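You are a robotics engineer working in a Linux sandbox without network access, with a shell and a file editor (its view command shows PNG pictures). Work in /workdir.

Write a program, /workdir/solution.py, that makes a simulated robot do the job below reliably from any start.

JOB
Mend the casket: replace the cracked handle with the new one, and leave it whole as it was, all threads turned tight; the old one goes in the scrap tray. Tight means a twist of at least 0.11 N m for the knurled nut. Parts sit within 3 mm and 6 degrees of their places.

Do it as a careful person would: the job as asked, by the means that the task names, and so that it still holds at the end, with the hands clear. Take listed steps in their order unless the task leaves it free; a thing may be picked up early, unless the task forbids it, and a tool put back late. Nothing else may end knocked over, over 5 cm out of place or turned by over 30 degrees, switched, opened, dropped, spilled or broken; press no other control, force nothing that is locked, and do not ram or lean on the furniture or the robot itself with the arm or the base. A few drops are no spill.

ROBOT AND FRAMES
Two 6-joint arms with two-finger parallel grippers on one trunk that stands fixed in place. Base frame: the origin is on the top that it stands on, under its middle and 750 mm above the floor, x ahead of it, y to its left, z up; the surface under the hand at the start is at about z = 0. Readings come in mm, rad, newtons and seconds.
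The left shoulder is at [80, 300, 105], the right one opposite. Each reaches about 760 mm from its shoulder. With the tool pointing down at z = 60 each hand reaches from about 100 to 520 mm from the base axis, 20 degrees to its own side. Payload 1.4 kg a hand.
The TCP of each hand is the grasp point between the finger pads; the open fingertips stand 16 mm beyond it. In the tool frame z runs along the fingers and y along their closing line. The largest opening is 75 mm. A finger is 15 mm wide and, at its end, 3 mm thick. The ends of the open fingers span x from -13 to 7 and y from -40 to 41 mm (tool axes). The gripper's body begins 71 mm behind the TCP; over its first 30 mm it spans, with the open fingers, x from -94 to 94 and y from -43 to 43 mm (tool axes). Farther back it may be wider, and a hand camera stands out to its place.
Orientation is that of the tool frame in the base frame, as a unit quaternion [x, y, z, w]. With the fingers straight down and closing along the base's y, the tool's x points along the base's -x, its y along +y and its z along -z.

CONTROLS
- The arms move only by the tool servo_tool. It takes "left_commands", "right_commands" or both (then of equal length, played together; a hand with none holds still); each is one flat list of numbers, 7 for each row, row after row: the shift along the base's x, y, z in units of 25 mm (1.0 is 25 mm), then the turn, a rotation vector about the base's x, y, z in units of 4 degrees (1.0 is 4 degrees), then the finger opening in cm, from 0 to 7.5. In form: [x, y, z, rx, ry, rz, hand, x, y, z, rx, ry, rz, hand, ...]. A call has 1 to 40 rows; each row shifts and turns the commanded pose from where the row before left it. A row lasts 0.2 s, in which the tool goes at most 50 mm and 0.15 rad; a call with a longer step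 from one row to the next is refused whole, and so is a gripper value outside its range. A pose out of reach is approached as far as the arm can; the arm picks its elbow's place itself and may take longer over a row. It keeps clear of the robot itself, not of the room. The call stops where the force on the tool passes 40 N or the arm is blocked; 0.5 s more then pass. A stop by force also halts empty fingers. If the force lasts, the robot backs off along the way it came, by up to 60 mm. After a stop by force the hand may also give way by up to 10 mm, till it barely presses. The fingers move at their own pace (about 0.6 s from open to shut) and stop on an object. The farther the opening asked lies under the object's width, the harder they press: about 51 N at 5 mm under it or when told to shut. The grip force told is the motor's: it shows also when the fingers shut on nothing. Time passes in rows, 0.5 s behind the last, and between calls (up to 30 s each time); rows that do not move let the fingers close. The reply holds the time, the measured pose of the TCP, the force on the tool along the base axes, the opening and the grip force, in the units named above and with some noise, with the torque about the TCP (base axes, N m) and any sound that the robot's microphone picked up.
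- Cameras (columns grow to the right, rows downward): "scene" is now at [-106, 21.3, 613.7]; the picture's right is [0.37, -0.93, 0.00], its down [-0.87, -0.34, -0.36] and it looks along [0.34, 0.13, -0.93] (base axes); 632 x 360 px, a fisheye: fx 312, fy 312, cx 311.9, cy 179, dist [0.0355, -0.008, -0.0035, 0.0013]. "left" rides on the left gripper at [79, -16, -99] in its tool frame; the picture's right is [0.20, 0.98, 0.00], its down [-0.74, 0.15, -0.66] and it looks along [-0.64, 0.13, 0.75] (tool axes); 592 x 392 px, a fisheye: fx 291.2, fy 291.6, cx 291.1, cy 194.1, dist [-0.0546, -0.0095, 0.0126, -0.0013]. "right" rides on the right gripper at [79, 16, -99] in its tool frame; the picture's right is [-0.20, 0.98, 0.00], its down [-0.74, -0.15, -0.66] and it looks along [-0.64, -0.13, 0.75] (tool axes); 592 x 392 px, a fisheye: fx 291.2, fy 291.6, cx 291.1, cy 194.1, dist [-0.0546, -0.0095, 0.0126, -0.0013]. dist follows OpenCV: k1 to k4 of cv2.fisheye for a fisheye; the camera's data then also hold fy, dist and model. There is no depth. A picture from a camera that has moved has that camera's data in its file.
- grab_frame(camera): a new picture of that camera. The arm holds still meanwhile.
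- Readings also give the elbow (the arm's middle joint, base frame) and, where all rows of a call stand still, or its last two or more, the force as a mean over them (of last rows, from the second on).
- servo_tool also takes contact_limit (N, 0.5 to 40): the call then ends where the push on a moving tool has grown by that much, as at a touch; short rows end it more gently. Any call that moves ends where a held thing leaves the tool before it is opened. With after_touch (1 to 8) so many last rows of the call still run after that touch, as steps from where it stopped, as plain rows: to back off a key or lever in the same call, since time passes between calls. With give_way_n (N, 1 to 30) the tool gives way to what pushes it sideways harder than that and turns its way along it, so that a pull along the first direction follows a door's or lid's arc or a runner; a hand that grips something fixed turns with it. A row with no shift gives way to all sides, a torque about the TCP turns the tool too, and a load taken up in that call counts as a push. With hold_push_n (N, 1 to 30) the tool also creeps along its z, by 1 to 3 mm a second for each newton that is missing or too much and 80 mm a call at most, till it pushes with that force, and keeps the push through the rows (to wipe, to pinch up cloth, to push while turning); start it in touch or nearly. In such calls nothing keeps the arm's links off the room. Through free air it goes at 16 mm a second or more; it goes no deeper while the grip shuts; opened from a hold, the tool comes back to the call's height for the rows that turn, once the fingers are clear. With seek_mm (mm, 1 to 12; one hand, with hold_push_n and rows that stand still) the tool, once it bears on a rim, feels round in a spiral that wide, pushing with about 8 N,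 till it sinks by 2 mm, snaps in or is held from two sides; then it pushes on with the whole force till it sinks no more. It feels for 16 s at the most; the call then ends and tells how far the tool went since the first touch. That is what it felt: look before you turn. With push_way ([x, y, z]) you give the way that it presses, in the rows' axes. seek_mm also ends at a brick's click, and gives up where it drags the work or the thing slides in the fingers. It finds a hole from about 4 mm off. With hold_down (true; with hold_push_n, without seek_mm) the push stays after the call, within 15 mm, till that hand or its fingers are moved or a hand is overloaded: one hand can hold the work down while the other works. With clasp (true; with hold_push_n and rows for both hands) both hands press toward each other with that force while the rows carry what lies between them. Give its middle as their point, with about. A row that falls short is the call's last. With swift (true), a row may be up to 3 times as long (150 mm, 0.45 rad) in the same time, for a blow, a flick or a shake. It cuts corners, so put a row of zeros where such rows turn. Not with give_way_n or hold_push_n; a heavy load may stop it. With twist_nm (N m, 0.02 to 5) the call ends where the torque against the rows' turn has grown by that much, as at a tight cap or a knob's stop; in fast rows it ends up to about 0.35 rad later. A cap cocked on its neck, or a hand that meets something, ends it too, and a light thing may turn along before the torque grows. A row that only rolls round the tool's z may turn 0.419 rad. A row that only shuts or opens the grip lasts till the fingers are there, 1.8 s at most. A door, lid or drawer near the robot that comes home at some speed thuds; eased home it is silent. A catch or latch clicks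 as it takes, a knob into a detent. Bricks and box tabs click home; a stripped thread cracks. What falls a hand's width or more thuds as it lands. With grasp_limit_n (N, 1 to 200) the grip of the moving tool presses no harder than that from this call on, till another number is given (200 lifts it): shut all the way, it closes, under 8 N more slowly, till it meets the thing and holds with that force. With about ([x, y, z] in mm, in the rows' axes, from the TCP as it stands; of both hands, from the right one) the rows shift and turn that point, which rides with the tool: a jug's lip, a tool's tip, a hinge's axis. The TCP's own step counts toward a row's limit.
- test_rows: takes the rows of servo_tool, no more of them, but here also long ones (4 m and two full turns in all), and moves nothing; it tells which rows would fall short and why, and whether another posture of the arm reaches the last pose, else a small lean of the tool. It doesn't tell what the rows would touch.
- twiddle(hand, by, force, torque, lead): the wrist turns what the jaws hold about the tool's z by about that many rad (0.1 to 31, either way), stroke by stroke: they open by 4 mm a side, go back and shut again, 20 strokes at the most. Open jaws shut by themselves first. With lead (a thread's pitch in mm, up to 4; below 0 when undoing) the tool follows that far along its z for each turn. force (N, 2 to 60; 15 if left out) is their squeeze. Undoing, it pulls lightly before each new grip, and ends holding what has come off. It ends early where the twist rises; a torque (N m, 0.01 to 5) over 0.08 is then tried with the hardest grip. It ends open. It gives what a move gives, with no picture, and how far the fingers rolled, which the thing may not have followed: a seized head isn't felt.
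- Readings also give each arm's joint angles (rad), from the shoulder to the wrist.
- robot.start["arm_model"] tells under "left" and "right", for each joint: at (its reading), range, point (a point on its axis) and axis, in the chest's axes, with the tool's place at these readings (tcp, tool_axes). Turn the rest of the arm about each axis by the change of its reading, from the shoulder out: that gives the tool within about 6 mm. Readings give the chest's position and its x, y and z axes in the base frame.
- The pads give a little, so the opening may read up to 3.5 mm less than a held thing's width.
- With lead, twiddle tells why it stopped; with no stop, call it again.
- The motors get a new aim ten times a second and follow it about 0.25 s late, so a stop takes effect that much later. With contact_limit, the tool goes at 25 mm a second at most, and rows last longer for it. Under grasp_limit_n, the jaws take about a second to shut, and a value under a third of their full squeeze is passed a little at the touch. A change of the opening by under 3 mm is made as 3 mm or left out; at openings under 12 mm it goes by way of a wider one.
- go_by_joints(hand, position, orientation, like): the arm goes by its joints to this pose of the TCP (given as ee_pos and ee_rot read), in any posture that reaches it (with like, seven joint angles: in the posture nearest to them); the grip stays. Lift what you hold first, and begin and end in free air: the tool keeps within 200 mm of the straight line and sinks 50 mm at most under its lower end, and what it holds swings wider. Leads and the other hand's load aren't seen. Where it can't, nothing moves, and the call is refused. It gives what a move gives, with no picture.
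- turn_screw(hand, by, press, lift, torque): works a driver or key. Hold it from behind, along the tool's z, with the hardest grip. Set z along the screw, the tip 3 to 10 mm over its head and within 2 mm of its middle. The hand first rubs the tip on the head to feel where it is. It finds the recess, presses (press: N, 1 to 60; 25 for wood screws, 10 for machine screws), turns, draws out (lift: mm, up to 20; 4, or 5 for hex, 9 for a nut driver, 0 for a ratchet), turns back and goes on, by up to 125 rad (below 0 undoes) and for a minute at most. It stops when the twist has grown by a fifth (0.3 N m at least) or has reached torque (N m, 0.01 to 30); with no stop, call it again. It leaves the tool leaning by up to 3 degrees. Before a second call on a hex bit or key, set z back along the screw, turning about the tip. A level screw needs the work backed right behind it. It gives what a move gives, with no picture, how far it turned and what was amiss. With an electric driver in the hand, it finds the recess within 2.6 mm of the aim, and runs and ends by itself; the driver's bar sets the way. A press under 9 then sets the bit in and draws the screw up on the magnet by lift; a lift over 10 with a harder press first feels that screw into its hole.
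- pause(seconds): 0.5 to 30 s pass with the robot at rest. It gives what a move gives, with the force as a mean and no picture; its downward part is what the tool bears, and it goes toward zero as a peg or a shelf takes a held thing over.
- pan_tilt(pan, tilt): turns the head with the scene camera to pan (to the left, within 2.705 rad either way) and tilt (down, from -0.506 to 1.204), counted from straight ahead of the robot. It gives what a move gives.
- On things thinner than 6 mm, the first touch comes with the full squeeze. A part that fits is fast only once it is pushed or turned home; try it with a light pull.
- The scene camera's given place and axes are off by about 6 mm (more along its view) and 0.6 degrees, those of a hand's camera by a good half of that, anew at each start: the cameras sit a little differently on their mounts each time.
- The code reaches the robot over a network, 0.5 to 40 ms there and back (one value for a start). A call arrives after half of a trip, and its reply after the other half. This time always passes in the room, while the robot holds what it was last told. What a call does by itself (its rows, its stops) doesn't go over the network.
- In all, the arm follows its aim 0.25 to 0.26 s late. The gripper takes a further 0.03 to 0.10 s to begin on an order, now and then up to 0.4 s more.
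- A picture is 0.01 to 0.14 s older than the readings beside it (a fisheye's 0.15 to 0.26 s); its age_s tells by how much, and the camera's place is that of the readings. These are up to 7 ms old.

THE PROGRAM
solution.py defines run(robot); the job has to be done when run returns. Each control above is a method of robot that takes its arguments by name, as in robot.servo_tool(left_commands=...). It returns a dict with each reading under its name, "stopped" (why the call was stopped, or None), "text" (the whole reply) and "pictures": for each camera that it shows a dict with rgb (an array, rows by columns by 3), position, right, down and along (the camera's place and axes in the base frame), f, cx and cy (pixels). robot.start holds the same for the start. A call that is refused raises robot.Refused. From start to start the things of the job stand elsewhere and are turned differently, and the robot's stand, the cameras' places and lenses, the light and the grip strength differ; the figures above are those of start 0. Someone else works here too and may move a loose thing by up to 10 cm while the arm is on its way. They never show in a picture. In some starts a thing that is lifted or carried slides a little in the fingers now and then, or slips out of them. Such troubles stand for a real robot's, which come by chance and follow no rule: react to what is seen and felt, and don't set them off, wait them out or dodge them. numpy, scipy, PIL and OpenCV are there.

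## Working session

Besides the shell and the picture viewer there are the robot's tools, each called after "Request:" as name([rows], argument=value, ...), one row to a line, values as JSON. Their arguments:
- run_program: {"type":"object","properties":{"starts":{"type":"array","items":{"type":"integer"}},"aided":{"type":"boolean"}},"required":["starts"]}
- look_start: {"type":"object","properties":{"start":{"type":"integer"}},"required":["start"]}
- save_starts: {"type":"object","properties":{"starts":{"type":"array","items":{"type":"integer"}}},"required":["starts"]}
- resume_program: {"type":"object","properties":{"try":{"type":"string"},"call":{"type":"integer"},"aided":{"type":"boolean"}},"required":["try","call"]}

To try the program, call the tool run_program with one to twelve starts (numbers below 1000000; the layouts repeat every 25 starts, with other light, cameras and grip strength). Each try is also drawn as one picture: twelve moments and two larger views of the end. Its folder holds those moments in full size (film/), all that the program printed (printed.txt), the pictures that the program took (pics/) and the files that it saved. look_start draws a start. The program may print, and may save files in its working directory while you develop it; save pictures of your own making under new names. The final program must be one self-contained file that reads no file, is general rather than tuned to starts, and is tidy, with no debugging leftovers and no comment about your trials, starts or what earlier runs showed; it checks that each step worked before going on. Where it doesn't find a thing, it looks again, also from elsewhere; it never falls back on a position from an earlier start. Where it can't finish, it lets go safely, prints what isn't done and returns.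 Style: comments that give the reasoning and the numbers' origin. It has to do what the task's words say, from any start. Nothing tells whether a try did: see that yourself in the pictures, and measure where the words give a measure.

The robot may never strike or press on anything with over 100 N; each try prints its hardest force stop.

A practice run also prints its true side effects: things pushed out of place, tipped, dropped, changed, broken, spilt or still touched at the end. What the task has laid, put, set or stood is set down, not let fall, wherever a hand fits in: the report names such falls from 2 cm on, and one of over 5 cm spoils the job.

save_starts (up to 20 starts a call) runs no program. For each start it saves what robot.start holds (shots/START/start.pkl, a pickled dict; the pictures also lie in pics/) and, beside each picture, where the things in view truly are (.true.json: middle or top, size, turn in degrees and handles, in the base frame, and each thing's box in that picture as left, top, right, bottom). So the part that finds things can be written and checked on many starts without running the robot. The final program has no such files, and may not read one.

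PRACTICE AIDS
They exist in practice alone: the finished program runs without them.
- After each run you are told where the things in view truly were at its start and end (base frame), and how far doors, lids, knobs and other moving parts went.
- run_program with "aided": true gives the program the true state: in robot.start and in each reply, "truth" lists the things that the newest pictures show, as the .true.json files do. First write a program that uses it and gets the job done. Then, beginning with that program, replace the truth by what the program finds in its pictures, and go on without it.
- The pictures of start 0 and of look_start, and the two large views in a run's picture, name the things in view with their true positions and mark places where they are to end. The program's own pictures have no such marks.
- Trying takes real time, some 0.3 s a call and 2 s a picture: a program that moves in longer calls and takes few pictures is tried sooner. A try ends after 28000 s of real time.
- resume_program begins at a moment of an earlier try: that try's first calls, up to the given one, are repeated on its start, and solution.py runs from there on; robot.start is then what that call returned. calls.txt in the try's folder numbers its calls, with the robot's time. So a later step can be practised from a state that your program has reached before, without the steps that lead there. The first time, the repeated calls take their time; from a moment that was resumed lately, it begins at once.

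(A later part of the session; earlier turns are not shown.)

```bash
cd /workdir; sed -n 1,520p src/d_job.py
```

```text
# ---------------------------------------------------------------- the job

# How a handle is carried: the arm, its yaw at both ends, its lean and tilt, the pinch's offset along the bow,
# the room that the open fingers have to spare, and the goal.
Plan = collections.namedtuple("Plan", "arm first second lean tilt offset spare target")


class Disc:
    """A nut or a collar. Its places are those of the middle of its underside, in the casket's frame."""

    def __init__(self, kind, stud):
        self.kind = kind
        # Height; width as the fingers read it; radii at which the flat of its top ends; height of the pinch.
        self.height, self.width, self.face, self.bore, self.pinch = {
            "nut": (13.0, 23.6, 11.2, 4.2, 8.0), "collar": (8.0, 25.4, 12.0, 4.6, 6.5)}[kind]
        self.seat = np.array([stud * STUD_X, 0, LID + TAB + (8 if kind == "nut" else 0)])   # a nut sits on its collar
        # It waits on the lid, beside the handle: a short, low way, and the seam tells exactly where it is.
        self.shelf = np.array([stud * 50.0, 38 if kind == "nut" else -38, LID])
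        self.at = self.seat.copy()

    def on_stud(self):
        """Whether it was last seen on its stud."""
        return np.linalg.norm(self.at[:2] - self.seat[:2]) < 3 and self.at[2] > LID + 3


def handle_grip(frame, yaw, level, lean, tilt, offset):
    """The tool's pose that pinches a handle's bow, offset along yaw from its middle, and closes square to it."""
    point = place((*frame[:2], yaw), [offset, 0, level + bow(offset)[0]])
    fall = (bow(offset - 4)[0] - bow(offset + 4)[0]) / 8
    return np.r_[point, yaw - np.arctan((np.sin(lean) + fall * np.cos(lean)) * np.tan(tilt)), lean, tilt]


class Job:
    """What is known of the things, and the steps that are done with them."""

    def __init__(self, robot):
        self.robot = robot
        self.arms = [Arm(robot, side) for side in ("left", "right")]
        self.arm = self.arms[0]    # the one at work
        self.lost = True           # whether the casket has to be looked for
        self.things = {}           # frames of the tray and the handles
        self.shift = np.zeros(3)   # from the head's idea of the base frame to the working arm's
        self.nuts, self.collars = ([Disc(kind, stud) for stud in (1, -1)] for kind in ("nut", "collar"))
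        self.held = None           # origin and axes of what is in the fingers, from the pinch point in the tool's axes
        self.load_name = None      # which handle that is, if it is one
        self.rest = None           # a pose at which it could be laid down
        self.view = None           # the last picture of the lid
        self.scene = None          # the head's last picture
        self.drawn = False         # whether the new handle has been drawn to a handier place
        self.trail = np.zeros(3)   # how far the arm stays behind when it swings round a nut

    # ------------------------------------------------------------ getting about

    @property
    def tracker(self):
        """The working arm's tracker."""
        return self.arm.tracker

    def lid(self, point):
        """A point of the casket's frame, in the base frame."""
        return place(self.tracker.casket, point)

    def leaning(self, pose, arm=None):
        """The pose, with the fingers leaning away from the arm's foot by as much as the wrist needs."""
        arm, pose = arm or self.arm, np.array(pose, float)
        out = arm.bearing(pose) - pose[3]
        for extra in np.arange(0, 0.8, 0.05):
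            leaning = pose + np.r_[0, 0, 0, 0, np.cos(out), np.sin(out)] * extra
            if arm.room(leaning) > 0.06:   # room for a joint's aim to lead it
                return leaning
        raise Trouble(f"{np.round(pose[:3])} is out of the {arm.side} arm's reach")

    def aloft(self, pose, height, arm=None):
        """The pose raised to a height; within 165 mm of the arm's foot the wrist would have no room up there."""
        foot = (arm or self.arm).points[0, :2]
        radius = np.linalg.norm(pose[:2] - foot)
        return self.leaning(np.r_[foot + (pose[:2] - foot) * max(165 / radius, 1), height, pose[3:]], arm)

    def rise(self, height=HOVER):
        """Lifts the hand to a height, straight up for the first 30 mm, where the fingers stand between things."""
        pose = self.arm.pose()
        if pose[2] < height - 6:
            free = self.leaning(pose + [0, 0, min(height - pose[2], 30), 0, 0, 0])
            self.arm.move(free, self.aloft(pose, height), step=15)

    def travel(self, pose, opening=None, height=HOVER):
        """Goes up, across and down to a pose."""
        self.rise(height)
        above = [self.aloft(pose, height)] if pose[2] < height - 6 else []
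        self.arm.move(*above, self.leaning(pose), opening=opening)

    def park(self, arm):
        """Takes a hand out to its own side, clear of the work and of the head's view."""
        pose, side = arm.pose(), np.sign(arm.points[0, 1])
        away = np.r_[arm.points[0, :2] + [230, 110 * side], HIGH, 0.45 * side, 0.2, 0]
        if np.linalg.norm(away[:3] - pose[:3]) > 25:
            arm.move(self.leaning(np.r_[pose[:2], max(pose[2], OUTLOOK), pose[3:]], arm), away)

    def clear_hands(self):
        """Takes both hands out of the way."""
        for arm in self.arms:
            self.park(arm)

    def use(self, arm, casket=None):
        """Changes hands, or starts afresh from a rough frame of the casket.

        The lid, seen from two sides, tells the arm's offsets. With them each arm has an idea of the base frame
        of its own, which is consistent but may lie a few cm aside; all known places are shifted alike.
        """
        if arm is self.arm and casket is None:
            return
        casket = self.tracker.casket.copy() if casket is None else casket
        if arm is not self.arm:
            self.park(self.arm)
        self.arm, self.lost = arm, True
        self.tracker.guess(casket)
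        for turn in (0.5, -0.5):
            foot, bearing = arm.points[0, :2], arm.bearing(self.tracker.casket)
            radius = min(np.linalg.norm(self.tracker.casket[:2] - foot), 420)   # farther out the hand must lean much
            self.travel(np.r_[place((*foot, bearing), [radius, 0, OUTLOOK]), bearing + turn, 0, 0], OPEN)
            self.fix()
        shift = np.r_[self.tracker.casket[:2] - casket[:2], 0]
        self.things = {name: frame + shift for name, frame in self.things.items()}
        self.shift, self.lost = self.shift + shift, False

    def nearer(self, point):
        """The left arm works, unless a point is both beyond its easy reach of 470 mm and nearer to the right one."""
        left, right = (np.linalg.norm(point[:2] - arm.points[0, :2]) for arm in self.arms)
        return self.arms[int(left > max(right, 470))]

    def heights(self, points, but=None):
        """How high the tray, the casket and what is on it stand under these points, with some room to spare."""
        p = local(self.tracker.casket, points)
        z, width, depth = bow(p[:, 0])
        top = np.where(box_distance(p, *CASKET) < 2, LID, -10)
        if "tray" in self.things:
            on_rim = np.abs(box_distance(local(self.things["tray"], points), *TRAY[:2])) < 10
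            top = np.where(on_rim, TRAY[2] + 8, top)
        if but != "handle":
            top = np.where((np.abs(p[:, 1]) < width + 2) & (np.abs(p[:, 0]) < 62), LID + z + depth, top)
        top = np.where(np.hypot(np.abs(p[:, 0]) - STUD_X, p[:, 1]) < 5, STUD_TOP, top)
        for disc in self.nuts + self.collars:
            if disc is not but:
                near = np.linalg.norm(p[:, :2] - disc.at[:2], axis=1) < 15.5
                top = np.where(near, np.maximum(top, disc.at[2] + disc.height), top)
        return top

    def fouls(self, arm, pose, opening, but=None):
        """How deep the fingers or the gripper's body would stand in the casket or in what is on it."""
        body = np.mgrid[-94:95:47, -43:44:43, 0:1].reshape(3, -1).T - (71 + PINCH) * UP   # its face, as described
        points = np.vstack([*arm.fingers(opening), body]) @ tool_axes(*pose[3:]).T + pose[:3]
        return max((self.heights(points, but) - points[:, 2]).max(), 0)

    # ------------------------------------------------------------ seeing

    def survey(self, thing):
        """Looks for a thing with the head's camera, and notes where the tray and the new handle are as well."""
        self.clear_hands()
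        # First where the left arm reaches with ease, then to both sides and as far as either arm could get.
        for pan, span in ((0.0, (200, 360)), (0.6, (250, 480)), (-0.6, (250, 480))):
            self.robot.pan_tilt(pan=pan, tilt=1.2)
            self.robot.pause(seconds=0.5)
            self.scene = View(self.robot.grab_frame(camera="scene")["pictures"]["scene"])
            frames = {name: spot(self.scene, name, (280, 110), span) for name in {thing, "tray", "new handle"}}
            note("survey", frames)  #D
            if frames[thing] is not None:
                self.things.update({name: frame + self.shift for name, frame in frames.items() if frame is not None})
                return self.things[thing]
        raise Trouble(f"the {thing} is nowhere to be seen")

    def fix(self, needed=True):
        """Takes a picture that tells where the hand is over the lid; beside the casket it may not show the lid."""
        self.view = self.arm.look()
        found = self.tracker.update(self.view)
        report(self, None, found)  #D
        if needed and not found:
            self.lost = True
            raise Trouble("the casket is not where it was")

    def find_eyes(self):
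        """Finds out how the cameras sit on the hands."""
        for arm in self.arms:
            reply = self.robot.start
            for _ in range(4):
                arm.eye = arm.eye or find_eye(View(reply["pictures"][arm.side]), arm.side, reply)
                if arm.eye:
                    break
                # The fingers may stand out better against another ground.
                arm.move(arm.pose() + [-30, 0, 0, 0.3, 0, 0], opening=OPEN)
                reply = {**self.robot.pause(seconds=0.5), **self.robot.grab_frame(camera=arm.side)}
            else:
                raise Trouble(f"the {arm.side} hand's camera doesn't show its fingers")

    def find_casket(self):
        """Finds the casket with the head's camera, and then exactly with a hand's."""
        known = self.tracker.casket.copy()
        frame = self.survey("casket")
        self.find_eyes()
        # Both ends of the casket look alike; they keep the names that they were first given.
        self.use(self.nearer(frame), np.r_[frame[:2], known[2] + align(frame[2] - known[2])])

    def over(self, point, yaw, lean):
        """Brings the fingers, ajar, above a point of the casket's frame; a picture checks that."""
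        for _ in range(3):
            self.travel(np.r_[self.lid([*point[:2], HOVER]), yaw, lean, 0], AJAR)
            self.fix(box_distance(point, *CASKET) < 2)
            if np.linalg.norm(self.arm.frame()[0][:2] - self.lid(point)[:2]) < 8:
                return

    def sightings(self, disc, guess, span, need):
        """The places near a guess at which the last picture shows a disc's like, but for those of the others."""
        def towards(at, height):
            ray = self.lid(at) + height * UP - self.view.pos
            return ray / np.linalg.norm(ray)

        others = [towards(other.at, other.height) for other in self.nuts + self.collars
                  if other is not disc and other.kind == disc.kind]
        places = [local(self.tracker.casket, at) for at in find_discs(self.view, disc, self.lid(guess), span, need)]
        note("sight", disc.kind, np.array(places[:4]).ravel(), find_discs.score)  #D
        return [at for at in places if all(np.linalg.norm(towards(at, disc.height) - other) > 0.04 for other in others)]

    def sight(self, disc, guess, span, need=0.18):
        """Looks in the last picture for a disc near a place of the casket's frame, and notes where it is.

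        Where it is known to be, half of the score that it has between the fingers will do.
        """
        for at in self.sightings(disc, guess, span, need):
            if guess[2] > LID + 3:
                # On its stud it can only be higher or lower: where the line of sight passes the stud.
                ray = at + disc.height * UP - local(self.tracker.casket, self.view.pos)
                at = at + ray * ((disc.seat - at)[:2] @ ray[:2]) / (ray[:2] @ ray[:2])
                note("on stud", at)  #D
                if np.linalg.norm(at[:2] - disc.seat[:2]) > 2.5 or at[2] < disc.seat[2] - 3:
                    continue
            disc.at = at
            return True
        return False

    def guesses(self, disc):
        """Where a disc may be: where it was last, on its stud, and where pictures from all round show its like."""
        yield disc.at.copy()
        yield disc.seat + 4 * UP
        centre = self.lid([0, 0, 0])
        bearing = self.arm.bearing(centre)
        for ahead, aside, turn in ((-40, 0, 0), (20, 90, -0.6), (20, -90, 0.6), (90, 0, 0), (-100, 0, 0.5)):
            try:
                self.travel(np.r_[place((*centre[:2], bearing), [ahead, aside, 150]), bearing + turn, 0, 0], OPEN)
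            except Trouble:
                continue
            self.fix(False)
            # Here most of the full score is asked, lest a handle's end or a spare part be taken for it.
            on_lid = [at for at in self.sightings(disc, LID * UP, 115, 0.48) if box_distance(at, *CASKET) < 0]
            beside = [at for at in self.sightings(disc, 0 * UP, 230, 0.48) if 10 < box_distance(at, *CASKET) < 130]
            yield from on_lid[:2] + beside[:2]

    def locate(self, disc):
        """Finds a disc, and leaves the hand above it."""
        self.use(self.nearer(self.tracker.casket))
        for guess in self.guesses(disc):
            if np.linalg.norm(self.lid(guess)[:2] - self.arm.points[0, :2]) < 540:   # the reach of leaning fingers
                self.over(guess, *self.stance(disc, [guess]))
                if self.sight(disc, guess, 9, 0.26):
                    return
        raise Trouble(f"a {disc.kind} is nowhere to be seen")

    def glance(self, thing):
        """Measures the tray or the new handle near its last known place in a new picture; None if it isn't there."""
        view = self.arm.look()
        for level in (0,) if thing == "tray" else (LID, 0):
            found = measure(view, thing, self.things[thing], level)
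            if found is not None and (level == 0 or box_distance(local(self.tracker.casket, found[:3]), *CASKET) < -15):
                self.things[thing] = found[:3]
                return found
        return None

    def find(self, thing, vantages):
        """Measures the tray or the new handle from the first of the poses vantages(frame) that shows it well."""
        for afresh in (False, True):
            if afresh or thing not in self.things:
                self.rise(OUTLOOK)
                self.survey(thing)
            for pose in vantages(self.things[thing]):
                self.travel(pose, OPEN if self.held is None else None, CRUISE)
                found = self.glance(thing)
                if found is not None:
                    return found
        raise Trouble(f"the {thing} can't be made out")

    def behind(self, frame):
        """Poses from which an empty hand sees all of a thing on the bench: the picture ends 79 mm behind the pinch."""
        foot = self.arm.points[0, :2]
        radius = np.clip(np.linalg.norm(frame[:2] - foot) - 60, 110, 400)
        for turn, aside in ((0, 0), (0.5, -0.15), (-0.5, 0.15)):
            bearing = self.arm.bearing(frame) + aside
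            yield np.r_[place((*foot, bearing), [radius, 0, OUTLOOK]), bearing + turn, 0, 0]

    # ------------------------------------------------------------ holding

    def reach_down(self, pose):
        """Comes down slowly to a pose among the things."""
        self.arm.move(pose, step=8)
        self.arm.settle(pose, 2.0)

    def shut(self, width, force=200):
        """Closes the fingers on a thing that they should find this wide."""
        self.arm.grip(0, force)
        self.check_grip(width)

    def check_grip(self, width, within=1.8):
        """Makes sure that the fingers hold a thing of this width; a collar and a nut differ by 1.8 mm."""
        if abs(self.arm.width - width) > within:
            raise Trouble(f"the fingers are {self.arm.width:.0f} mm apart, not {width:.0f}")

    def hold(self, origin, axes=np.eye(3)):
        """Notes how a thing with this pose lies in the fingers."""
        point, tool = self.arm.frame()
        self.held = tool.T @ (origin - point), tool.T @ axes

    def load(self):
        """The origin and the axes of the thing in the fingers."""
        point, tool = self.arm.frame()
        return point + tool @ self.held[0], tool @ self.held[1]

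    def carrying(self, origin, turn=0.0):
        """The tool's pose that has the held thing level at origin, turned from how it is now by turn."""
        tool = spin(UP, heading(self.load()[1]) + turn) @ self.held[1].T
        return np.r_[origin - tool @ self.held[0], tool_angles(tool, self.arm.pose()[3] + turn)]

    def lift(self, height):
        """Raises the held thing straight up to a height, and makes sure of that before anything goes sideways.

        A joint at rest may stick, which the readings tell; a part may jam and raise the casket, which a picture does.
        """
        pose = self.arm.pose()
        self.arm.move(self.leaning(pose + [0, 0, max(height - self.load()[0][2], 0), 0, 0, 0]), step=6)
        for _ in range(3):
            self.fix(box_distance(local(self.tracker.casket, pose[:3]), *STITCH) < 0)
            short = height - self.load()[0][2]
            if short < 3:
                return
            self.arm.sink(-short)
        raise Trouble("a part doesn't come free")

    def carry_off(self):
        """Takes what is in the fingers clear of the studs, to just above the place where it can rest."""
        self.lift(STUD_TOP + 14)
        self.travel(self.rest + [0, 0, 5, 0, 0, 0], height=CRUISE)

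    def touch_down(self):
        """Lowers the held thing, 3 mm at a time, until it goes no farther."""
        for _ in range(40):
            if self.arm.sink(3) < 1.2:
                break
        if self.arm.width < 8:
            raise Trouble("a part has slipped out of the fingers")

    def release(self):
        """Lets go. The push is taken off first, or the fingertips would drop onto what is under them."""
        if self.load_name:   # laid down or lost, this is where to look for it
            self.things[self.load_name] = np.r_[self.load()[0][:2], heading(self.load()[1])]
        self.held = self.load_name = self.rest = None
        with contextlib.suppress(Trouble):   # a slip that the robot tells of only now mustn't keep the fingers shut
            self.arm.send([self.arm.slack()])
        self.arm.grip(np.clip(self.arm.width + 13, 36, OPEN))

    def thread(self, studs, ledge, check, past=1.6):
        """Lowers the held part so far past a ledge of the studs: their tips, or the tops of their shanks.

        A hole has 0.9 mm of play, and a part that bears on a ledge doesn't slide, for the wrist is softer than
        the friction. So it is lined up in the air, lowered with a light push, and lifted for another go if it
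        stays up; later goes try a little to each side. check() renews how the part lies in the fingers.
        """
        arm, gap = self.arm, 1 + len(studs)   # a handle is never quite level, so it keeps a wider gap
        middle = np.array([np.mean(studs), 0, ledge + gap])

        def state():
            """Where the holes are, and the turn that would line them up with the studs."""
            origin, axes = self.load()
            turn = align(self.tracker.casket[2] - heading(axes)) * (len(studs) - 1)
            return origin + np.outer(studs - middle[0], axes[:, 0]), turn

        off = np.inf
        for aside in (*np.zeros((2, 3)), *circle(0.55, 0, 5)[0][[0, 2, 4, 1, 3]], *circle(0.9, 0, 4)[0]):
            if off > 1.5 or len(studs) > 1:
                pose = self.carrying(self.lid(middle + UP), state()[1])
                arm.move(pose, step=4)
                arm.settle(pose, 3.0, 1.5)
            for _ in range(6):
                self.fix()
                check()
                holes, turn = state()
                high, way = holes[:, 2].min() - middle[2], arm.descent(holes.mean(0))
                error = self.lid(middle + aside) - holes.mean(0) + (high + gap) * way / way[2]
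                note("error", error, round(turn * STUD_X, 2), holes[:, 2])  #D
                off = np.hypot(*error[:2]) + STUD_X * abs(turn)
                if abs(high) > 1.3:
                    arm.sink(high, holes.mean(0))
                elif off < 0.15 + 0.22 * len(studs):   # about as near as a nudge can get
                    break
                arm.nudge(holes.mean(0), error, turn, ledge == STUD_TOP)
            holes = state()[0]
            if off > 1.5 or np.ptp(holes[:, 2]) > 3:
                continue
            # The hole that is nearer to the shoulder comes down the least.
            nearest = min(holes, key=lambda hole: np.linalg.norm(hole - arm.points[1]))
            arm.sink(min(holes[:, 2].max(), nearest[2] + 2) - ledge + 3.0, nearest)
            self.fix()
            check()
            holes = state()[0]
            note("ledge", ledge, "aside", aside[:2], local(self.tracker.casket, holes).ravel())  #D
            if holes[:, 2].max() < ledge - past:
                return
            arm.sink(holes[:, 2].max() - ledge - gap, holes.mean(0))
        raise Trouble("a part doesn't go onto its stud")

    # ------------------------------------------------------------ carrying nuts and collars

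    def stance(self, disc, places):
        """The yaw and the least lean with which a disc can be held at these places and lifted from them."""
        arm, points = self.arm, self.lid(places) + disc.pinch * UP
        best = (np.inf,)
        for lean, turn in itertools.product(np.arange(0, 0.56, 0.07), (0, 0.3, -0.3, 0.6, -0.6, 0.9, -0.9, 1.3, -1.3)):
            yaw, cost = arm.bearing(points.mean(0)) + turn, 10 * lean + abs(turn)
            poses = [np.r_[point + 3 * lean * UP, yaw, lean, 0] for point in points]
            lifted = [np.r_[pose[:2], STUD_TOP + 18, pose[3:]] for pose in poses]
            if cost < best[0] and min(map(arm.room, poses + lifted)) > 0.1:
                # A nut on its stud stands free above all else.
                cost += sum(self.fouls(arm, pose, AJAR, disc) for pose in poses if pose[2] < STUD_TOP - 4)
                best = min(best, (cost, yaw, lean))
        if len(best) == 1:
            raise Trouble(f"a {disc.kind} is out of reach")
        return best[1:]

    def take(self, disc, yaw, lean):
        """Grips a disc that has just been seen, and sees how it lies in the fingers."""
        if abs(self.arm.pose()[3] - yaw) > 0.1:
            self.over(disc.at, yaw, lean)
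        point = self.lid(disc.at) + (disc.pinch + 3 * lean) * UP   # leaning fingers reach lower
        self.reach_down(np.r_[point, yaw, lean, 0])
        self.shut(disc.width)
        self.fix(disc.at[2] > LID - 3)
        if not self.sight(disc, disc.at, 8):
            raise Trouble(f"the {disc.kind} doesn't lie level in the fingers")
        self.hold(self.lid(disc.at))
        note("held", self.held[0])  #D

    def carry(self, disc, target, turn=0.0):
        """Lifts the held disc 8 mm clear of all that is in its way and takes it above a place of the casket's frame."""
        way = (np.linspace(self.load()[0], self.lid(target), 30)[:, None] + circle(14, 0, 12)[0]).reshape(-1, 3)
        height = max(self.heights(way, disc).max(), STUD_TOP) + 8
        self.lift(height)
        self.check_grip(disc.width)
        self.rest, disc.at = self.carrying(self.lid(disc.shelf), turn), disc.shelf.copy()
        self.arm.move(self.carrying(np.r_[self.lid(target)[:2], height], turn), step=12)
        self.check_grip(disc.width)

    def leave(self, disc, at):
        """Sets down the held disc, which is just above a place, and checks that it stays there."""
        self.touch_down()
        self.release()
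        disc.at = at.copy()
        self.fix()
        if not self.sight(disc, at, 7):
            raise Trouble(f"the {disc.kind} doesn't lie where it was put")

    def lay(self, disc, turn=0.0):
        """Carries the held disc to its place beside the handle."""
        self.carry(disc, disc.shelf, turn)
        self.fix()
        if np.linalg.norm((self.load()[0] - self.lid(disc.shelf))[:2]) > 12:
            raise Trouble(f"the {disc.kind} hasn't got to its place")
        self.arm.move(self.carrying(self.lid(disc.shelf + 3 * UP)), step=8)
        self.leave(disc, np.r_[local(self.tracker.casket, self.load()[0])[:2], LID])

    def shelve(self, disc):
        """Brings a loose disc that has just been found to its place beside the handle; False if it lies there."""
        if np.linalg.norm(disc.at - disc.shelf) < 9:
            return False
        self.take(disc, *self.stance(disc, [disc.at, disc.shelf]))
        self.lay(disc)
        return True

    def check_disc(self, disc):
        """Makes sure from the last picture that the held disc lies in the fingers as it did."""
        self.check_grip(disc.width)
        point = self.load()[0]
        found = find_discs(self.view, disc, point, 4, 0.18)
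        note("in hand", found and self.arm.frame()[1].T @ (found[0] - point), find_discs.score)  #D
        if not found or np.linalg.norm(found[0] - point) > 1.5:   # more than later goes at a stud could make up for
            raise Trouble(f"the {disc.kind} has slid in the fingers")

    def put_on(self, disc):
        """Takes a disc from where it has just been found and lowers it over the tip of its stud."""
        self.take(disc, *self.stance(disc, [disc.at, disc.seat]))
        self.carry(disc, disc.seat)
        self.thread(disc.seat[:1], STUD_TOP, lambda: self.check_disc(disc))

    # ------------------------------------------------------------ the collars

    def remove_collar(self, collar):
        """Takes a collar off its stud and lays it on the lid."""
        self.locate(collar)
        if collar.on_stud() and collar.at[2] < SHANK + 3:   # from this far a picture doesn't tell seat from ledge
            collar.at[2] = collar.seat[2] + 1
        self.shelve(collar)

    def fit_collar(self, collar):
        """Puts a collar back on its stud, right down on the handle."""
        self.locate(collar)
        if self.shelve(collar):   # found on its stud, it may hang on the ledge; so it starts from the lid again
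            self.locate(collar)
        self.put_on(collar)
        # Once the shank is in the chamfer of its hole, it slides home when it is let go.
        self.thread(collar.seat[:1], SHANK, lambda: self.check_disc(collar), 0.9)
        self.leave(collar, collar.seat)
        if collar.at[2] > (collar.seat[2] + SHANK) / 2:
            raise Trouble("a collar hangs on its stud")
```

```bash
cd /workdir; sed -n 520,1040p src/d_job.py
```

```text
    # ------------------------------------------------------------ the nuts

    def sweep(self, nut):
        """The lean and the widest range of yaw for strokes at a nut."""
        point = self.lid(nut.seat + 17 * UP)   # the pinch on a nut at the top of its thread
        lifted = self.lid([[*at[:2], STUD_TOP + 18] for at in (nut.seat, nut.shelf)])
        yaws = self.arm.bearing(point) + np.arange(-1.8, 1.81, 0.15)
        best, middle = (0,), len(yaws) // 2
        for lean in np.arange(0, 0.5, 0.07):
            free = np.array([self.arm.room([*point, yaw, lean, 0]) > 0.08 for yaw in yaws])
            if free[middle] and all(self.arm.room([*p, yaws[middle], lean, 0]) > 0.07 for p in lifted):
                low = yaws[middle - np.r_[free[middle::-1], False].argmin() + 1]
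                high = yaws[middle + np.r_[free[middle:], False].argmin() - 1]
                best = max(best, (high - low - 2 * lean, lean, low, high))
        if best[0] <= 0:
            raise Trouble("a nut is out of reach")
        return best[1:]

    def at_nut(self, nut, yaw, lean):
        """The pose for turning a nut. The fingertips stay 4 mm above the collar, which must not turn along."""
        height = nut.seat[2] + 9.5 + 3 * lean + 0.8 * (nut.at[2] - nut.seat[2])
        return np.r_[self.lid([*nut.seat[:2], height]), yaw, lean, 0]

    def regrip(self, nut, yaw, lean):
        """Lets go of a nut and swings round it to a yaw. The arm trails alike each time, which is learnt."""
        arm, pose = self.arm, self.at_nut(nut, yaw, lean)
        arm.follow([arm.q, *arm.path(arm.pose(), pose + np.r_[self.trail, 0, 0, 0], 30, 0.24)], AJAR - 3)
        self.held = None
        error = pose[:3] - arm.frame()[0]
        self.trail = np.clip(self.trail + 0.4 * error, -3, 3)
        if abs(error[2]) > 2 or np.linalg.norm(error[:2]) > 3.5:   # the soft wrist takes up less than that
            arm.settle(pose, 2, 1.2, 2)

    def turn(self, nut, start, end, lean, speed=0.24, press=0.0):
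        """Grips a nut and turns it from one yaw to another, following the thread; speed is in rad a row."""
        arm = self.arm
        first = np.r_[self.lid(nut.seat)[:2], arm.pose()[2], start, lean, 0]
        height = np.clip(nut.at[2] + PITCH * (end - start) / TURN, nut.seat[2], nut.seat[2] + THREAD * PITCH)
        path = arm.path(first, first + [0, 0, height - nut.at[2] - press, end - start, 0, 0], 30, speed)
        arm.send(arm.lead([arm.q] * (arm.opening > 0) + path), 0, grasp_limit_n=GRIP)
        nut.at[2] = height
        report(self, f"turned {end - start:.2f} {nut.at[2]:.1f} z{first[2]:.1f} {self.trail}", None)  #D
        self.check_grip(nut.width)

    def turn_gently(self, nut, start, end, lean):
        """A stroke at the top of the thread, slow and with a light push. True if the nut has left the stud even so."""
        if self.held is None:
            self.shut(nut.width, GRIP)
            self.fix()
            self.hold(self.lid(nut.at))
        self.turn(nut, start, end, lean, 0.15, 1.5)
        self.fix()
        return self.load()[0][2] > nut.at[2] + 1.5

    def gauge(self, nut):
        """How many turns a nut stands above its seat, by a picture; good to about half a turn."""
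        self.fix()
        if not self.sight(nut, np.r_[nut.seat[:2], nut.at[2]], 7) or not nut.on_stud():
            raise Trouble("a nut has left its stud")
        return (nut.at[2] - nut.seat[2]) / PITCH

    def approach(self, nut, yaw, lean):
        """Brings the open fingers round a nut on its stud; gives how many turns it stands above its seat."""
        self.over(nut.seat, yaw, lean)
        self.reach_down(self.at_nut(nut, yaw, lean))
        return self.gauge(nut)

    def unscrew(self, nut):
        """Turns a nut off its stud and lays it on the lid."""
        self.locate(nut)
        if not nut.on_stud():
            self.shelve(nut)
            return
        lean, low, high = self.sweep(nut)
        self.trail = np.zeros(3)
        done = self.approach(nut, low, lean)
        done = done if done > 1 else 0   # a nut that looks seated is
        nut.at = nut.seat + done * PITCH * UP
        # The thread is to end in the middle of the last stroke, so that a loose nut is never let go.
        left = max((THREAD - done) * TURN - (high - low) / 2, 0)
        for k in range(int(np.ceil(left / (high - low)))):
            angle = min(left, high - low)
            self.regrip(nut, low, lean)
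            self.turn(nut, low, low + angle, lean)
            left -= angle
            if k % 4 == 3:   # the strokes make the casket creep
                self.fix()
        self.regrip(nut, low, lean)
        if not self.turn_gently(nut, low, high, lean):
            self.arm.sink(-4.5)   # a short pull tells whether it is off the thread
            self.fix()
            if self.load()[0][2] < nut.at[2] + 1.5:
                nut.at[2] -= PITCH
                raise Trouble("a nut is still on its thread")
        self.shut(nut.width)   # like all else, it is carried with the whole squeeze
        self.lay(nut, (low - high) / 2)

    def screw_on(self, nut):
        """Puts a nut on its stud, unless it is there, and turns it tight."""
        self.locate(nut)
        if not nut.on_stud() and self.shelve(nut):
            self.locate(nut)
        lean, low, high = self.sweep(nut)
        self.trail = np.zeros(3)
        if nut.on_stud():
            left = self.approach(nut, high, lean)
        else:
            self.put_on(nut)
            self.release()
            nut.at, left = nut.seat + THREAD * PITCH * UP, THREAD
        for k in range(int((THREAD + 2.5) * TURN / (high - low))):   # the thread may take a turn or two to catch
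            self.regrip(nut, high, lean)
            yaw, firm = max(high - max(left - 0.7, 0) * TURN, low), False
            if left > THREAD - 1:
                if self.turn_gently(nut, high, low, lean):
                    self.lay(nut, (high - low) / 2)
                    raise Trouble("a nut doesn't catch its thread")
            elif yaw < high:
                self.turn(nut, high, yaw, lean)
            # Close to the seat the twist is watched step by step. The joints' friction makes up to 0.11 N m of it.
            while yaw > low + 0.1 and not firm:
                self.turn(nut, yaw, max(yaw - 0.4, low), lean, 0.15)
                yaw, firm = max(yaw - 0.4, low), self.arm.moment[2] > 0.17
            left -= (high - yaw) / TURN
            if k % 4 == 3:
                self.fix()
            if firm and self.tighten(nut, (low + high) / 2, lean):
                self.release()
                return
        raise Trouble("a nut doesn't get tight")

    def tighten(self, nut, yaw, lean):
        """Takes a fresh grip and turns until the fingers slip; True if the nut bore the twist, down on its seat."""
        self.regrip(nut, yaw + 0.4, lean)
        twists = []
        for start in yaw + 0.4 - 0.16 * np.arange(5):   # the twist swells and ebbs as the knurls pass the pads
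            self.turn(nut, start, start - 0.16, lean, 0.07)
            twists.append(self.arm.moment[2])
        # 0.11 N m are tight; friction may make as much again, and the reading scatters by 0.02.
        return max(twists) > 0.26 and self.gauge(nut) < 1.2

    # ------------------------------------------------------------ planning for the handles

    def grasp_yaws(self, arm, frame, levels, lean, tilt, offset, spare, near=0.0, within=TURN):
        """The yaws along a handle at which an arm can hold it at these levels, the roomier first."""
        ways, on_lid = [], levels[0] > LID / 2
        for flip in (0, np.pi):
            yaw = arm.bearing(frame) + wrap(frame[2] + flip - arm.bearing(frame))
            poses = [handle_grip(frame, yaw, level, lean, tilt, offset) for level in levels]
            room = min(map(arm.room, poses)) if abs(yaw - near) <= within else 0
            # Over the studs the wrist needs room to be shaken; on the bench the casket may be in the way.
            if (room > 0.1) if on_lid else (room > 0.07 and not self.fouls(arm, poses[0], AJAR + 2 * spare)):
                with contextlib.suppress(Trouble):
                    if arm.clear(self.aloft(poses[0], CRUISE, arm), poses[0]):
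                        ways.append((-min(room, 0.25), abs(yaw - arm.bearing(frame)), yaw))
        return [way[2] for way in sorted(ways)]

    def plan_carry(self, source, low, targets, high, offsets, leans=(0, 0.1, 0.2, 0.3, 0.4), tilts=(0, 0.12, 0.24),
                   turn=TURN):
        """How to move a handle from a frame and its levels there to the first of the targets that will do.

        Gives a plan whose yaws are at most turn apart, or None. Room to spare for the fingers is preferred, and
        then upright fingers, the left hand and the first offsets.
        """
        options = {(abs(lean) + 2 * tilt + 0.6 * side + 0.12 * k, side, lean, sign * tilt, offset)
                   for side, lean, tilt, sign, (k, offset)
                   in itertools.product((0, 1), leans, tilts, (1, -1), enumerate(offsets))}
        for spare, (_, side, *hold) in itertools.product((STRAY, 0), sorted(options)):
            arm = self.arms[side]
            for first, target in itertools.product(self.grasp_yaws(arm, source, low, *hold, spare), targets):
                for second in self.grasp_yaws(arm, target, high, *hold, 0, first, turn):
                    note("plan", side, np.array([first, second, *hold]), target)  #D
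                    return Plan(arm, first, second, *hold, spare, target)
        return None

    def plan_relay(self, found):
        """A plan that draws the new handle to a place clear of the casket and the tray, or None.

        The left arm has the most room 280 mm from its foot. Any grip will do here, as the handle is hardly lifted.
        """
        self.park(self.arm)   # so that it isn't in the other arm's way
        foot, relays = self.arms[0].points[0, :2], []
        for distance, way in itertools.product((60, 90, 120), np.arange(0, TURN, 0.3)):
            relay = np.r_[place((*found[:2], way), [distance, 0, 0])[:2], found[2]]
            edge = place(relay, rectangle(*HANDLE, 0, 12)[0])
            if min(box_distance(local(self.tracker.casket, edge), *CASKET).min(),
                   box_distance(local(self.things["tray"], edge), *TRAY[:2]).min()) > 38:   # a finger, and to spare
                relays.append((abs(np.linalg.norm(relay[:2] - foot) - 280) + 0.3 * distance, *relay))
        targets = np.array(sorted(relays)).reshape(-1, 4)[:8, 1:]
        return self.plan_carry(found, (0, 8), targets, (0, 8), (0, -28, 28, -46, 46), np.arange(-0.3, 0.5, 0.15),
                               (0, 0.15, 0.3, 0.45), 0.1)

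    def plan_renewal(self, found):
        """A plan for the new handle, and whether it leads to the studs rather than to a better place on the bench."""
        direct = relay = None
        if found[3] > LID / 2:   # it lies askew on the lid: set down on the bench, it is level again
            relay = self.plan_carry(found, (LID, STUD_TOP + 14), [self.things.get("free place", found)], (0, 20),
                                    (0, -28, 28))
        else:
            # Pinched 28 mm towards the camera, the nearer hole lies right under it.
            direct = self.plan_carry(found, (0, 20), [self.tracker.casket], (LID, STUD_TOP + 8), (-28,))
            # Between tilted pads the oval bow rolls.
            if direct is None or (not self.drawn and (direct.tilt or not direct.spare)):
                relay = self.plan_relay(found)
        if relay is None and direct is None:
            raise Trouble("the new handle is out of reach")
        return relay or direct, relay is None

    # ------------------------------------------------------------ a handle that has been dropped

    def inspect(self, thing):
        """The origin and axes of a handle that lies any way near its last known place, seen from three sides.

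        Farther off it is not looked for: from afar, other people's brown parts could pass for it.
        """
        self.use(self.nearer(self.things[thing]))
        origin, foot = self.things[thing], self.arm.points[0, :2]
        for span in (170, 50):   # it may have rolled off the lid; the second look is right at it
            bearing, views = self.arm.bearing(origin), []
            middle = place((*foot, bearing), [np.clip(np.linalg.norm(origin[:2] - foot), 170, 420), 0, 0])
            for yaw in bearing + np.array([1.3, 0, -1.3]):
                self.travel(np.r_[place((*middle[:2], yaw), [-50, 0, OUTLOOK]), yaw, 0, 0], OPEN, CRUISE)
                views.append(self.arm.look())
            self.robot.log[-1][2]["fallen"] = dict(thing=thing, centre=origin.copy(), span=span, views=[(v.pos, v.axes, v.clear.astype(bool)) for v in views], casket=self.tracker.casket.copy())  #D
            origin, axes, score = fit_fallen(views, thing, origin, span)
            note("FALLEN", thing, round(score, 2), (origin + 17.5 * axes[:, 2]).round(), Rotation.from_matrix(axes).as_euler("ZYX", degrees=True).round(), [t for t in self.arm.reply.get("truth", []) if t["name"] == thing])  #D
            if score < (0.3 if span > 50 else 0.5):
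                raise Trouble(f"the {thing} is nowhere to be seen")
        self.things[thing] = np.r_[origin[:2], heading(axes)]
        return origin, axes

    def pick_pose(self, origin, axes):
        """The pose in which the fingers get round the bow of a fallen handle with the least in their way."""
        arm, options, bearing = self.arm, [], self.arm.bearing(origin)
        for x, way, lean, tilt in itertools.product((0, 15, -15, 30, -30), (1, -1), (0, 0.15, 0.3, -0.2),
                                                    (0, 0.2, -0.2, 0.4, -0.4)):
            a, b = (origin + axes @ [at, 0, bow(at)[0]] for at in (x - way, x + way))
            pose = np.r_[a[:2], max(a[2] - 2, 7), bearing + wrap(np.arctan2(*(b - a)[1::-1]) - bearing), lean, tilt]
            deep = np.mean([self.fouls(arm, pose, opening, "handle") for opening in (24, AJAR, AJAR + STRAY)])
            options.append((deep + 0.05 * abs(x) + 5 * abs(lean) + 15 * abs(tilt), *pose))
        for cost, *pose in sorted(options):
            if cost < 25 and arm.room(pose) > 0.07 and arm.clear(self.aloft(np.array(pose), CRUISE), np.array(pose)):
                note("pick", round(cost, 1), np.array(pose))  #D
                return np.array(pose)
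        raise Trouble("a handle has fallen out of reach")

    def clearing(self, lean, tilt):
        """A pose for setting down a handle, with that lean and tilt, where the head sees bare bench under it all."""
        self.survey("casket")
        arm, bare, options = self.arm, self.scene.share("bench"), []
        # The handle with room for fingers round it, and behind it the hand as far as it is lower than the lid.
        under = np.mgrid[-120:121:10, -40:41 + 115 * abs(tilt):10, 0:1].reshape(3, -1).T * [1, np.copysign(1, -tilt), 1]
        weights = 1 / (20 + np.abs(under[:, 1]))   # the farther back, the higher the hand is
        for radius, turn in itertools.product(range(200, 441, 30), np.arange(-1.8, 1.81, 0.2)):
            if min(arm.room([*arm.points[0, :2] + [radius, 0], z, turn, lean, tilt]) for z in (20, CRUISE)) > 0.1:
                for bearing in np.arange(-1.4, 1.41, 0.1):   # farther round, the grey floor might pass for the bench
                    frame = np.r_[place((*arm.points[0, :2], bearing), [radius, 0, 0])[:2], bearing + turn]
                    points = place(frame, under)
                    taken = 1 - np.average(sample(bare, self.scene.pixels(points - self.shift)), weights=weights)
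                    if taken < 0.1 and box_distance(local(self.tracker.casket, points), *CASKET).min() > 0:
                        options.append((taken + 1e-4 * abs(radius - 300), *frame))
        for cost, x, y, yaw in sorted(options):
            pose, above = (np.array([x, y, z, yaw, lean, tilt]) for z in (BOW[0, 1], CRUISE))
            if not self.fouls(arm, pose, AJAR) and arm.clear(above, pose):
                note("clearing", round(cost, 3), pose)  #D
                return pose
        raise Trouble("there is no room to stand a handle up")

    def stand_up(self, thing, origin, axes):
        """Picks up a handle that lies on its side or leans on something, and sets it upright on the bench."""
        arm, pose = self.arm, self.pick_pose(origin, axes)
        self.travel(pose + [0, 0, 35, 0, 0, 0], AJAR - 4, CRUISE)
        self.reach_down(pose)
        arm.grip(0)
        self.check_grip(15, 5)   # the bow is 14 by 18 mm thick
        self.hold(origin, axes)
        self.load_name, self.rest = thing, pose
        self.rise(HIGH)
        # Tilted by 1.2 the gripper's body just clears the bench. From 0.66 short of upright a handle rights itself.
        _, lean, tilt = tool_angles(self.held[1].T, 0)
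        pose = self.clearing(lean, np.clip(tilt, -1.2, 1.2))
        self.travel(np.r_[pose[:2], HIGH, pose[3], 0, 0])
        arm.move(np.r_[pose[:2], CRUISE, pose[3:]], pose + [0, 0, 15, 0, 0, 0], step=20)
        self.touch_down()
        note("stood", arm.pose(), arm.width)  #D
        self.release()
        # A finger may now be under the bow, so they are drawn out lengthwise.
        arm.move(arm.pose() - np.r_[45 * arm.frame()[1][:, 2], 0, 0, 0], step=10)

    def recover(self, thing):
        """Finds a handle that has been dropped and sees to it that it stands upright; gives its level.

        None tells that it is the cracked one and lies in the tray, where any way up will do.
        """
        for _ in range(3):
            origin, axes = self.inspect(thing)
            ends = local(self.things["tray"], origin + np.outer([-STUD_X, STUD_X], axes[:, 0]))
            if thing == "cracked handle" and box_distance(ends, *TRAY[:2]).max() < 0 and ends[:, 2].max() < TRAY[2] - 4:
                return None
            if axes[2, 2] > 0.85 and abs(axes[2, 0]) < 0.1:   # the pictures tell its roll to 0.3, its pitch to 0.05
                return origin[2]
            self.stand_up(thing, origin, axes)
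        raise Trouble(f"the {thing} doesn't stand up")

    # ------------------------------------------------------------ the cracked handle

    def scrap(self):
        """Lays the cracked handle in the tray. It is looked for only if an earlier go has failed to."""
        if "tray" not in self.things:
            self.survey("tray")
        if "cracked handle" in self.things:
            level = self.recover("cracked handle")
            if level is None:
                return
            yaw = self.take_old(level - 2, False)
        else:
            self.things["cracked handle"] = self.tracker.casket.copy()
            yaw = self.take_old(LID - 1, True)
        tray = self.reach_tray(yaw)
        self.reach_down(self.carrying(np.r_[tray[:2], 8], align(tray[2] - heading(self.load()[1]))))
        self.touch_down()
        note("scrapped at", self.load()[0])  #D
        if self.load()[0][2] > 15:   # halfway between the tray's floor and its rim
            raise Trouble("the cracked handle hasn't gone into the tray")
        self.release()
        self.rise(CRUISE)

    def take_old(self, level, on_studs):
        """Grips the cracked handle and lifts it; gives the yaw that the hand is to have at the tray."""
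        lifted = level + 38   # the studs stand 22 mm high, and the handle may pitch a little
        plan = self.plan_carry(self.things["cracked handle"], (level, lifted), [self.things["tray"]], (4, 40),
                               (0, 14, 28))
        if plan is None:
            raise Trouble("the cracked handle or the tray is out of reach")
        self.use(plan.arm)
        found, hold = self.things["cracked handle"], (plan.lean, plan.tilt, plan.offset)
        self.travel(handle_grip(found, plan.first, level + 24, *hold), 44)
        if on_studs:
            self.fix()
            found = self.tracker.casket
        yaw = plan.first + align(found[2] - plan.first)
        self.reach_down(handle_grip(found, yaw, level, *hold))
        self.shut(BOW_WIDTH)
        self.hold(np.r_[found[:2], level], spin(UP, yaw))
        self.load_name = "cracked handle"
        self.lift(lifted)
        self.check_grip(BOW_WIDTH)
        self.rest = self.carrying(np.r_[self.things["tray"][:2], TRAY[2]], plan.second - yaw)
        return plan.second

    def reach_tray(self, yaw):
        """Brings the held handle above the tray, in line with it; gives the tray's frame as seen from there."""
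        def beside(frame):
            """The handle hides the middle of the picture, so the tray is first looked at from one side."""
            frame = np.r_[frame[:2], yaw + align(frame[2] - yaw)]
            side = np.sign(local(frame, self.lid([0, 0, 0]))[1])
            return [np.r_[place(frame, [x, y * side, CRUISE + 5]), frame[2], self.rest[4:]]
                    for x, y in ((0, 75), (-40, 90), (0, -75))]

        for _ in range(3):
            tray = self.find("tray", beside)[:3]
            self.check_grip(BOW_WIDTH)
            turn = align(tray[2] - heading(self.load()[1]))
            self.travel(self.carrying(np.r_[tray[:2], TRAY[2] + 18], turn), height=CRUISE)
            frame, sides, _ = fit_tray(self.arm.look(), tray)
            self.check_grip(BOW_WIDTH)
            note("tray close", frame, sides)  #D
            if sides > FITS and np.linalg.norm(frame[:2] - tray[:2]) < 12:
                self.things["tray"] = frame
                return frame
        raise Trouble("the tray keeps moving")

    # ------------------------------------------------------------ the new handle

    def reach_new(self):
        """Brings a hand just above the new handle; gives its frame and level, and what plan_renewal does."""
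        try:
            found = self.find("new handle", self.behind)
        except Trouble:
            self.recover("new handle")
            found = self.find("new handle", self.behind)
        for _ in range(4):
            plan, direct = self.plan_renewal(found)
            if plan.arm is not self.arm:
                self.use(plan.arm)
                found = self.find("new handle", self.behind)
                continue
            # A last look from 58 mm above its ends, for it may have been moved meanwhile.
            level = found[3] + 58 - bow(plan.offset)[0]
            pose = handle_grip(found, plan.first, level, plan.lean, plan.tilt, plan.offset)
            pose[2] += self.fouls(self.arm, pose - [0, 0, STRAY, 0, 0, 0], 60 + 2 * STRAY)
            self.travel(pose, 60, CRUISE)
            before, found = found, self.glance("new handle")
            if found is None:
                found = self.find("new handle", self.behind)
            elif np.linalg.norm(found[:2] - before[:2]) < 15 and abs(align(found[2] - plan.first)) < 0.15:
                return found, plan, direct
        raise Trouble("the new handle keeps moving")

    def take_new(self):
        """Grips the new handle, where need be after moving it; gives the turn that lines it up with the studs."""
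        for _ in range(4):
            found, plan, direct = self.reach_new()
            yaw = plan.first + align(found[2] - plan.first)
            level = min(found[3], LID - 1)   # on the lid it is only roughly known, but the pads are long
            self.arm.grip(AJAR)
            self.reach_down(handle_grip(found, yaw, level, plan.lean, plan.tilt, plan.offset))
            self.shut(BOW_WIDTH)
            aside = local((*found[:2], yaw), self.arm.frame()[0])[1]   # the fingers have drawn it to their middle
            self.hold(place((*found[:2], yaw), [0, aside, level]), spin(UP, yaw))
            self.load_name = "new handle"
            if direct:
                self.things["free place"], self.rest = found[:3], self.carrying(self.load()[0])
                self.view = self.arm.look()
                self.check_handle(True)
                return plan.second - yaw
            if level > LID / 2:
                self.rest = self.carrying(np.r_[plan.target[:2], 12], plan.second - plan.first)
                self.carry_off()
            else:
                ends = self.load()[0] + 6 * UP, np.r_[plan.target[:2], level + 5]
                self.arm.move(*map(self.carrying, ends), step=8)
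                self.drawn = True
            self.touch_down()
            self.release()
        raise Trouble("the new handle stays out of reach")

    def check_handle(self, afresh=False):
        """Renews from the last picture how the new handle lies in the fingers, where it swings rather easily."""
        self.check_grip(BOW_WIDTH)
        pinch, (origin, axes) = self.arm.frame()[0], self.load()
        pivot, fits = axes.T @ (pinch - origin), []
        spread = [2, 1, 2, 0.04, 0.05, 0.02]   # between the pads it slides least across, and turns least about z
        for swing in (0, 0.08, -0.08, 0.16, -0.16):
            swung = axes @ spin((0, 1, 0), swing)
            fits.append(fit_handle(self.view, pinch - swung @ pivot, swung, spread, (6, 3), pivot))
            if fits[-1][2] > 0.8:
                break
        origin, axes, share = max(fits, key=lambda fit: fit[2])
        if share < FITS:
            raise Trouble("the new handle has slid in the fingers")
        slide = axes.T @ (origin - pinch) + pivot
        if not afresh and (np.abs(slide) < [1.2, 1, 3]).all():   # no more than one picture's scatter: it only swung
            origin, axes, _ = fit_handle(self.view, pinch - axes @ pivot, axes, [0.02] * 3 + spread[3:], (3,), pivot)
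        self.hold(origin, axes)
        note("in hand", self.held[0], rotvec(self.held[1] @ np.diag([-1, 1, -1])) * 57.3, round(share, 2), slide)  #D

    def renew(self):
        """Lowers the new handle over both studs."""
        self.use(self.nearer(self.tracker.casket))
        turn = self.take_new()
        arm, pose = self.arm, self.arm.pose()
        lifted = self.aloft(pose, CRUISE - 3)
        lifted[2] += 120 * np.linalg.norm(lifted[4:] - pose[4:])   # leaning farther dips the end 120 mm away
        arm.move(self.leaning(pose + [0, 0, 25, 0, 0, 0]), step=10)
        self.check_grip(BOW_WIDTH)
        arm.move(self.leaning(lifted), self.carrying(self.lid((STUD_TOP + 11) * UP), turn))
        self.fix()
        self.check_handle(True)
        studs = np.array([-STUD_X, STUD_X])
        for ledge in (STUD_TOP, SHANK):
            self.thread(studs, ledge, self.check_handle)
        arm.move(self.carrying(self.lid((LID + 1) * UP)), step=3)
        self.touch_down()
        self.release()
        self.rise()
        self.fix()
        origin, axes, share = fit_handle(self.view, self.lid(LID * UP), spin(UP, self.tracker.casket[2]),
                                         [2, 2, 4, 0.02, 0.05, 0.02], (6, 3))
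        error = origin + np.outer(studs, axes[:, 0]) - self.lid(np.c_[studs, [0, 0], [LID, LID]])
        note("seated", share, error.ravel())  #D
        # The studs now hide much of the holes. 4 mm is halfway up to their ledges.
        if share < FITS - 0.1 or np.abs(error).max() > 4:
            raise Trouble("the new handle doesn't lie flat on the lid, over its studs")

    # ------------------------------------------------------------ the whole

    def let_go(self):
        """Sets down whatever is in the fingers, at its resting place if that can be reached, and lifts them clear."""
        try:
            if self.arm.opening == 0 and self.arm.width > 8:
                if self.rest is not None and not self.lost:
                    with contextlib.suppress(Trouble):
                        self.carry_off()
                self.touch_down()
        finally:
            self.release()
            self.rise(CRUISE)

    def attempt(self, step, *parts):
        """Does a step, beginning again from a fresh look whenever it goes wrong; False if it keeps doing so."""
        for _ in range(TRIES):
            try:
                self.arm.anchor()
                if self.lost:
                    self.find_casket()
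                step(*parts)
                return True
            except Exception as trouble:   # whatever it is, the hand must not be left holding a part
                print(f"Trouble: {trouble}")
                if not isinstance(trouble, Trouble): traceback.print_exc(file=sys.stdout)  #D
            try:
                self.let_go()
            except Exception as trouble:
                print(f"Trouble in letting go: {trouble}")
        return False

    def steps(self):
        """The steps in their order: what each is called, its method and the part that it is for."""
        return [*[("unscrewing a nut", self.unscrew, nut) for nut in self.nuts],
                *[("taking off a collar", self.remove_collar, collar) for collar in self.collars[::-1]],
                ("scrapping the cracked handle", self.scrap),
                ("fitting the new handle", self.renew),
                *[("putting back a collar", self.fit_collar, collar) for collar in self.collars],
                *[("tightening a nut", self.screw_on, nut) for nut in self.nuts[::-1]]]
```

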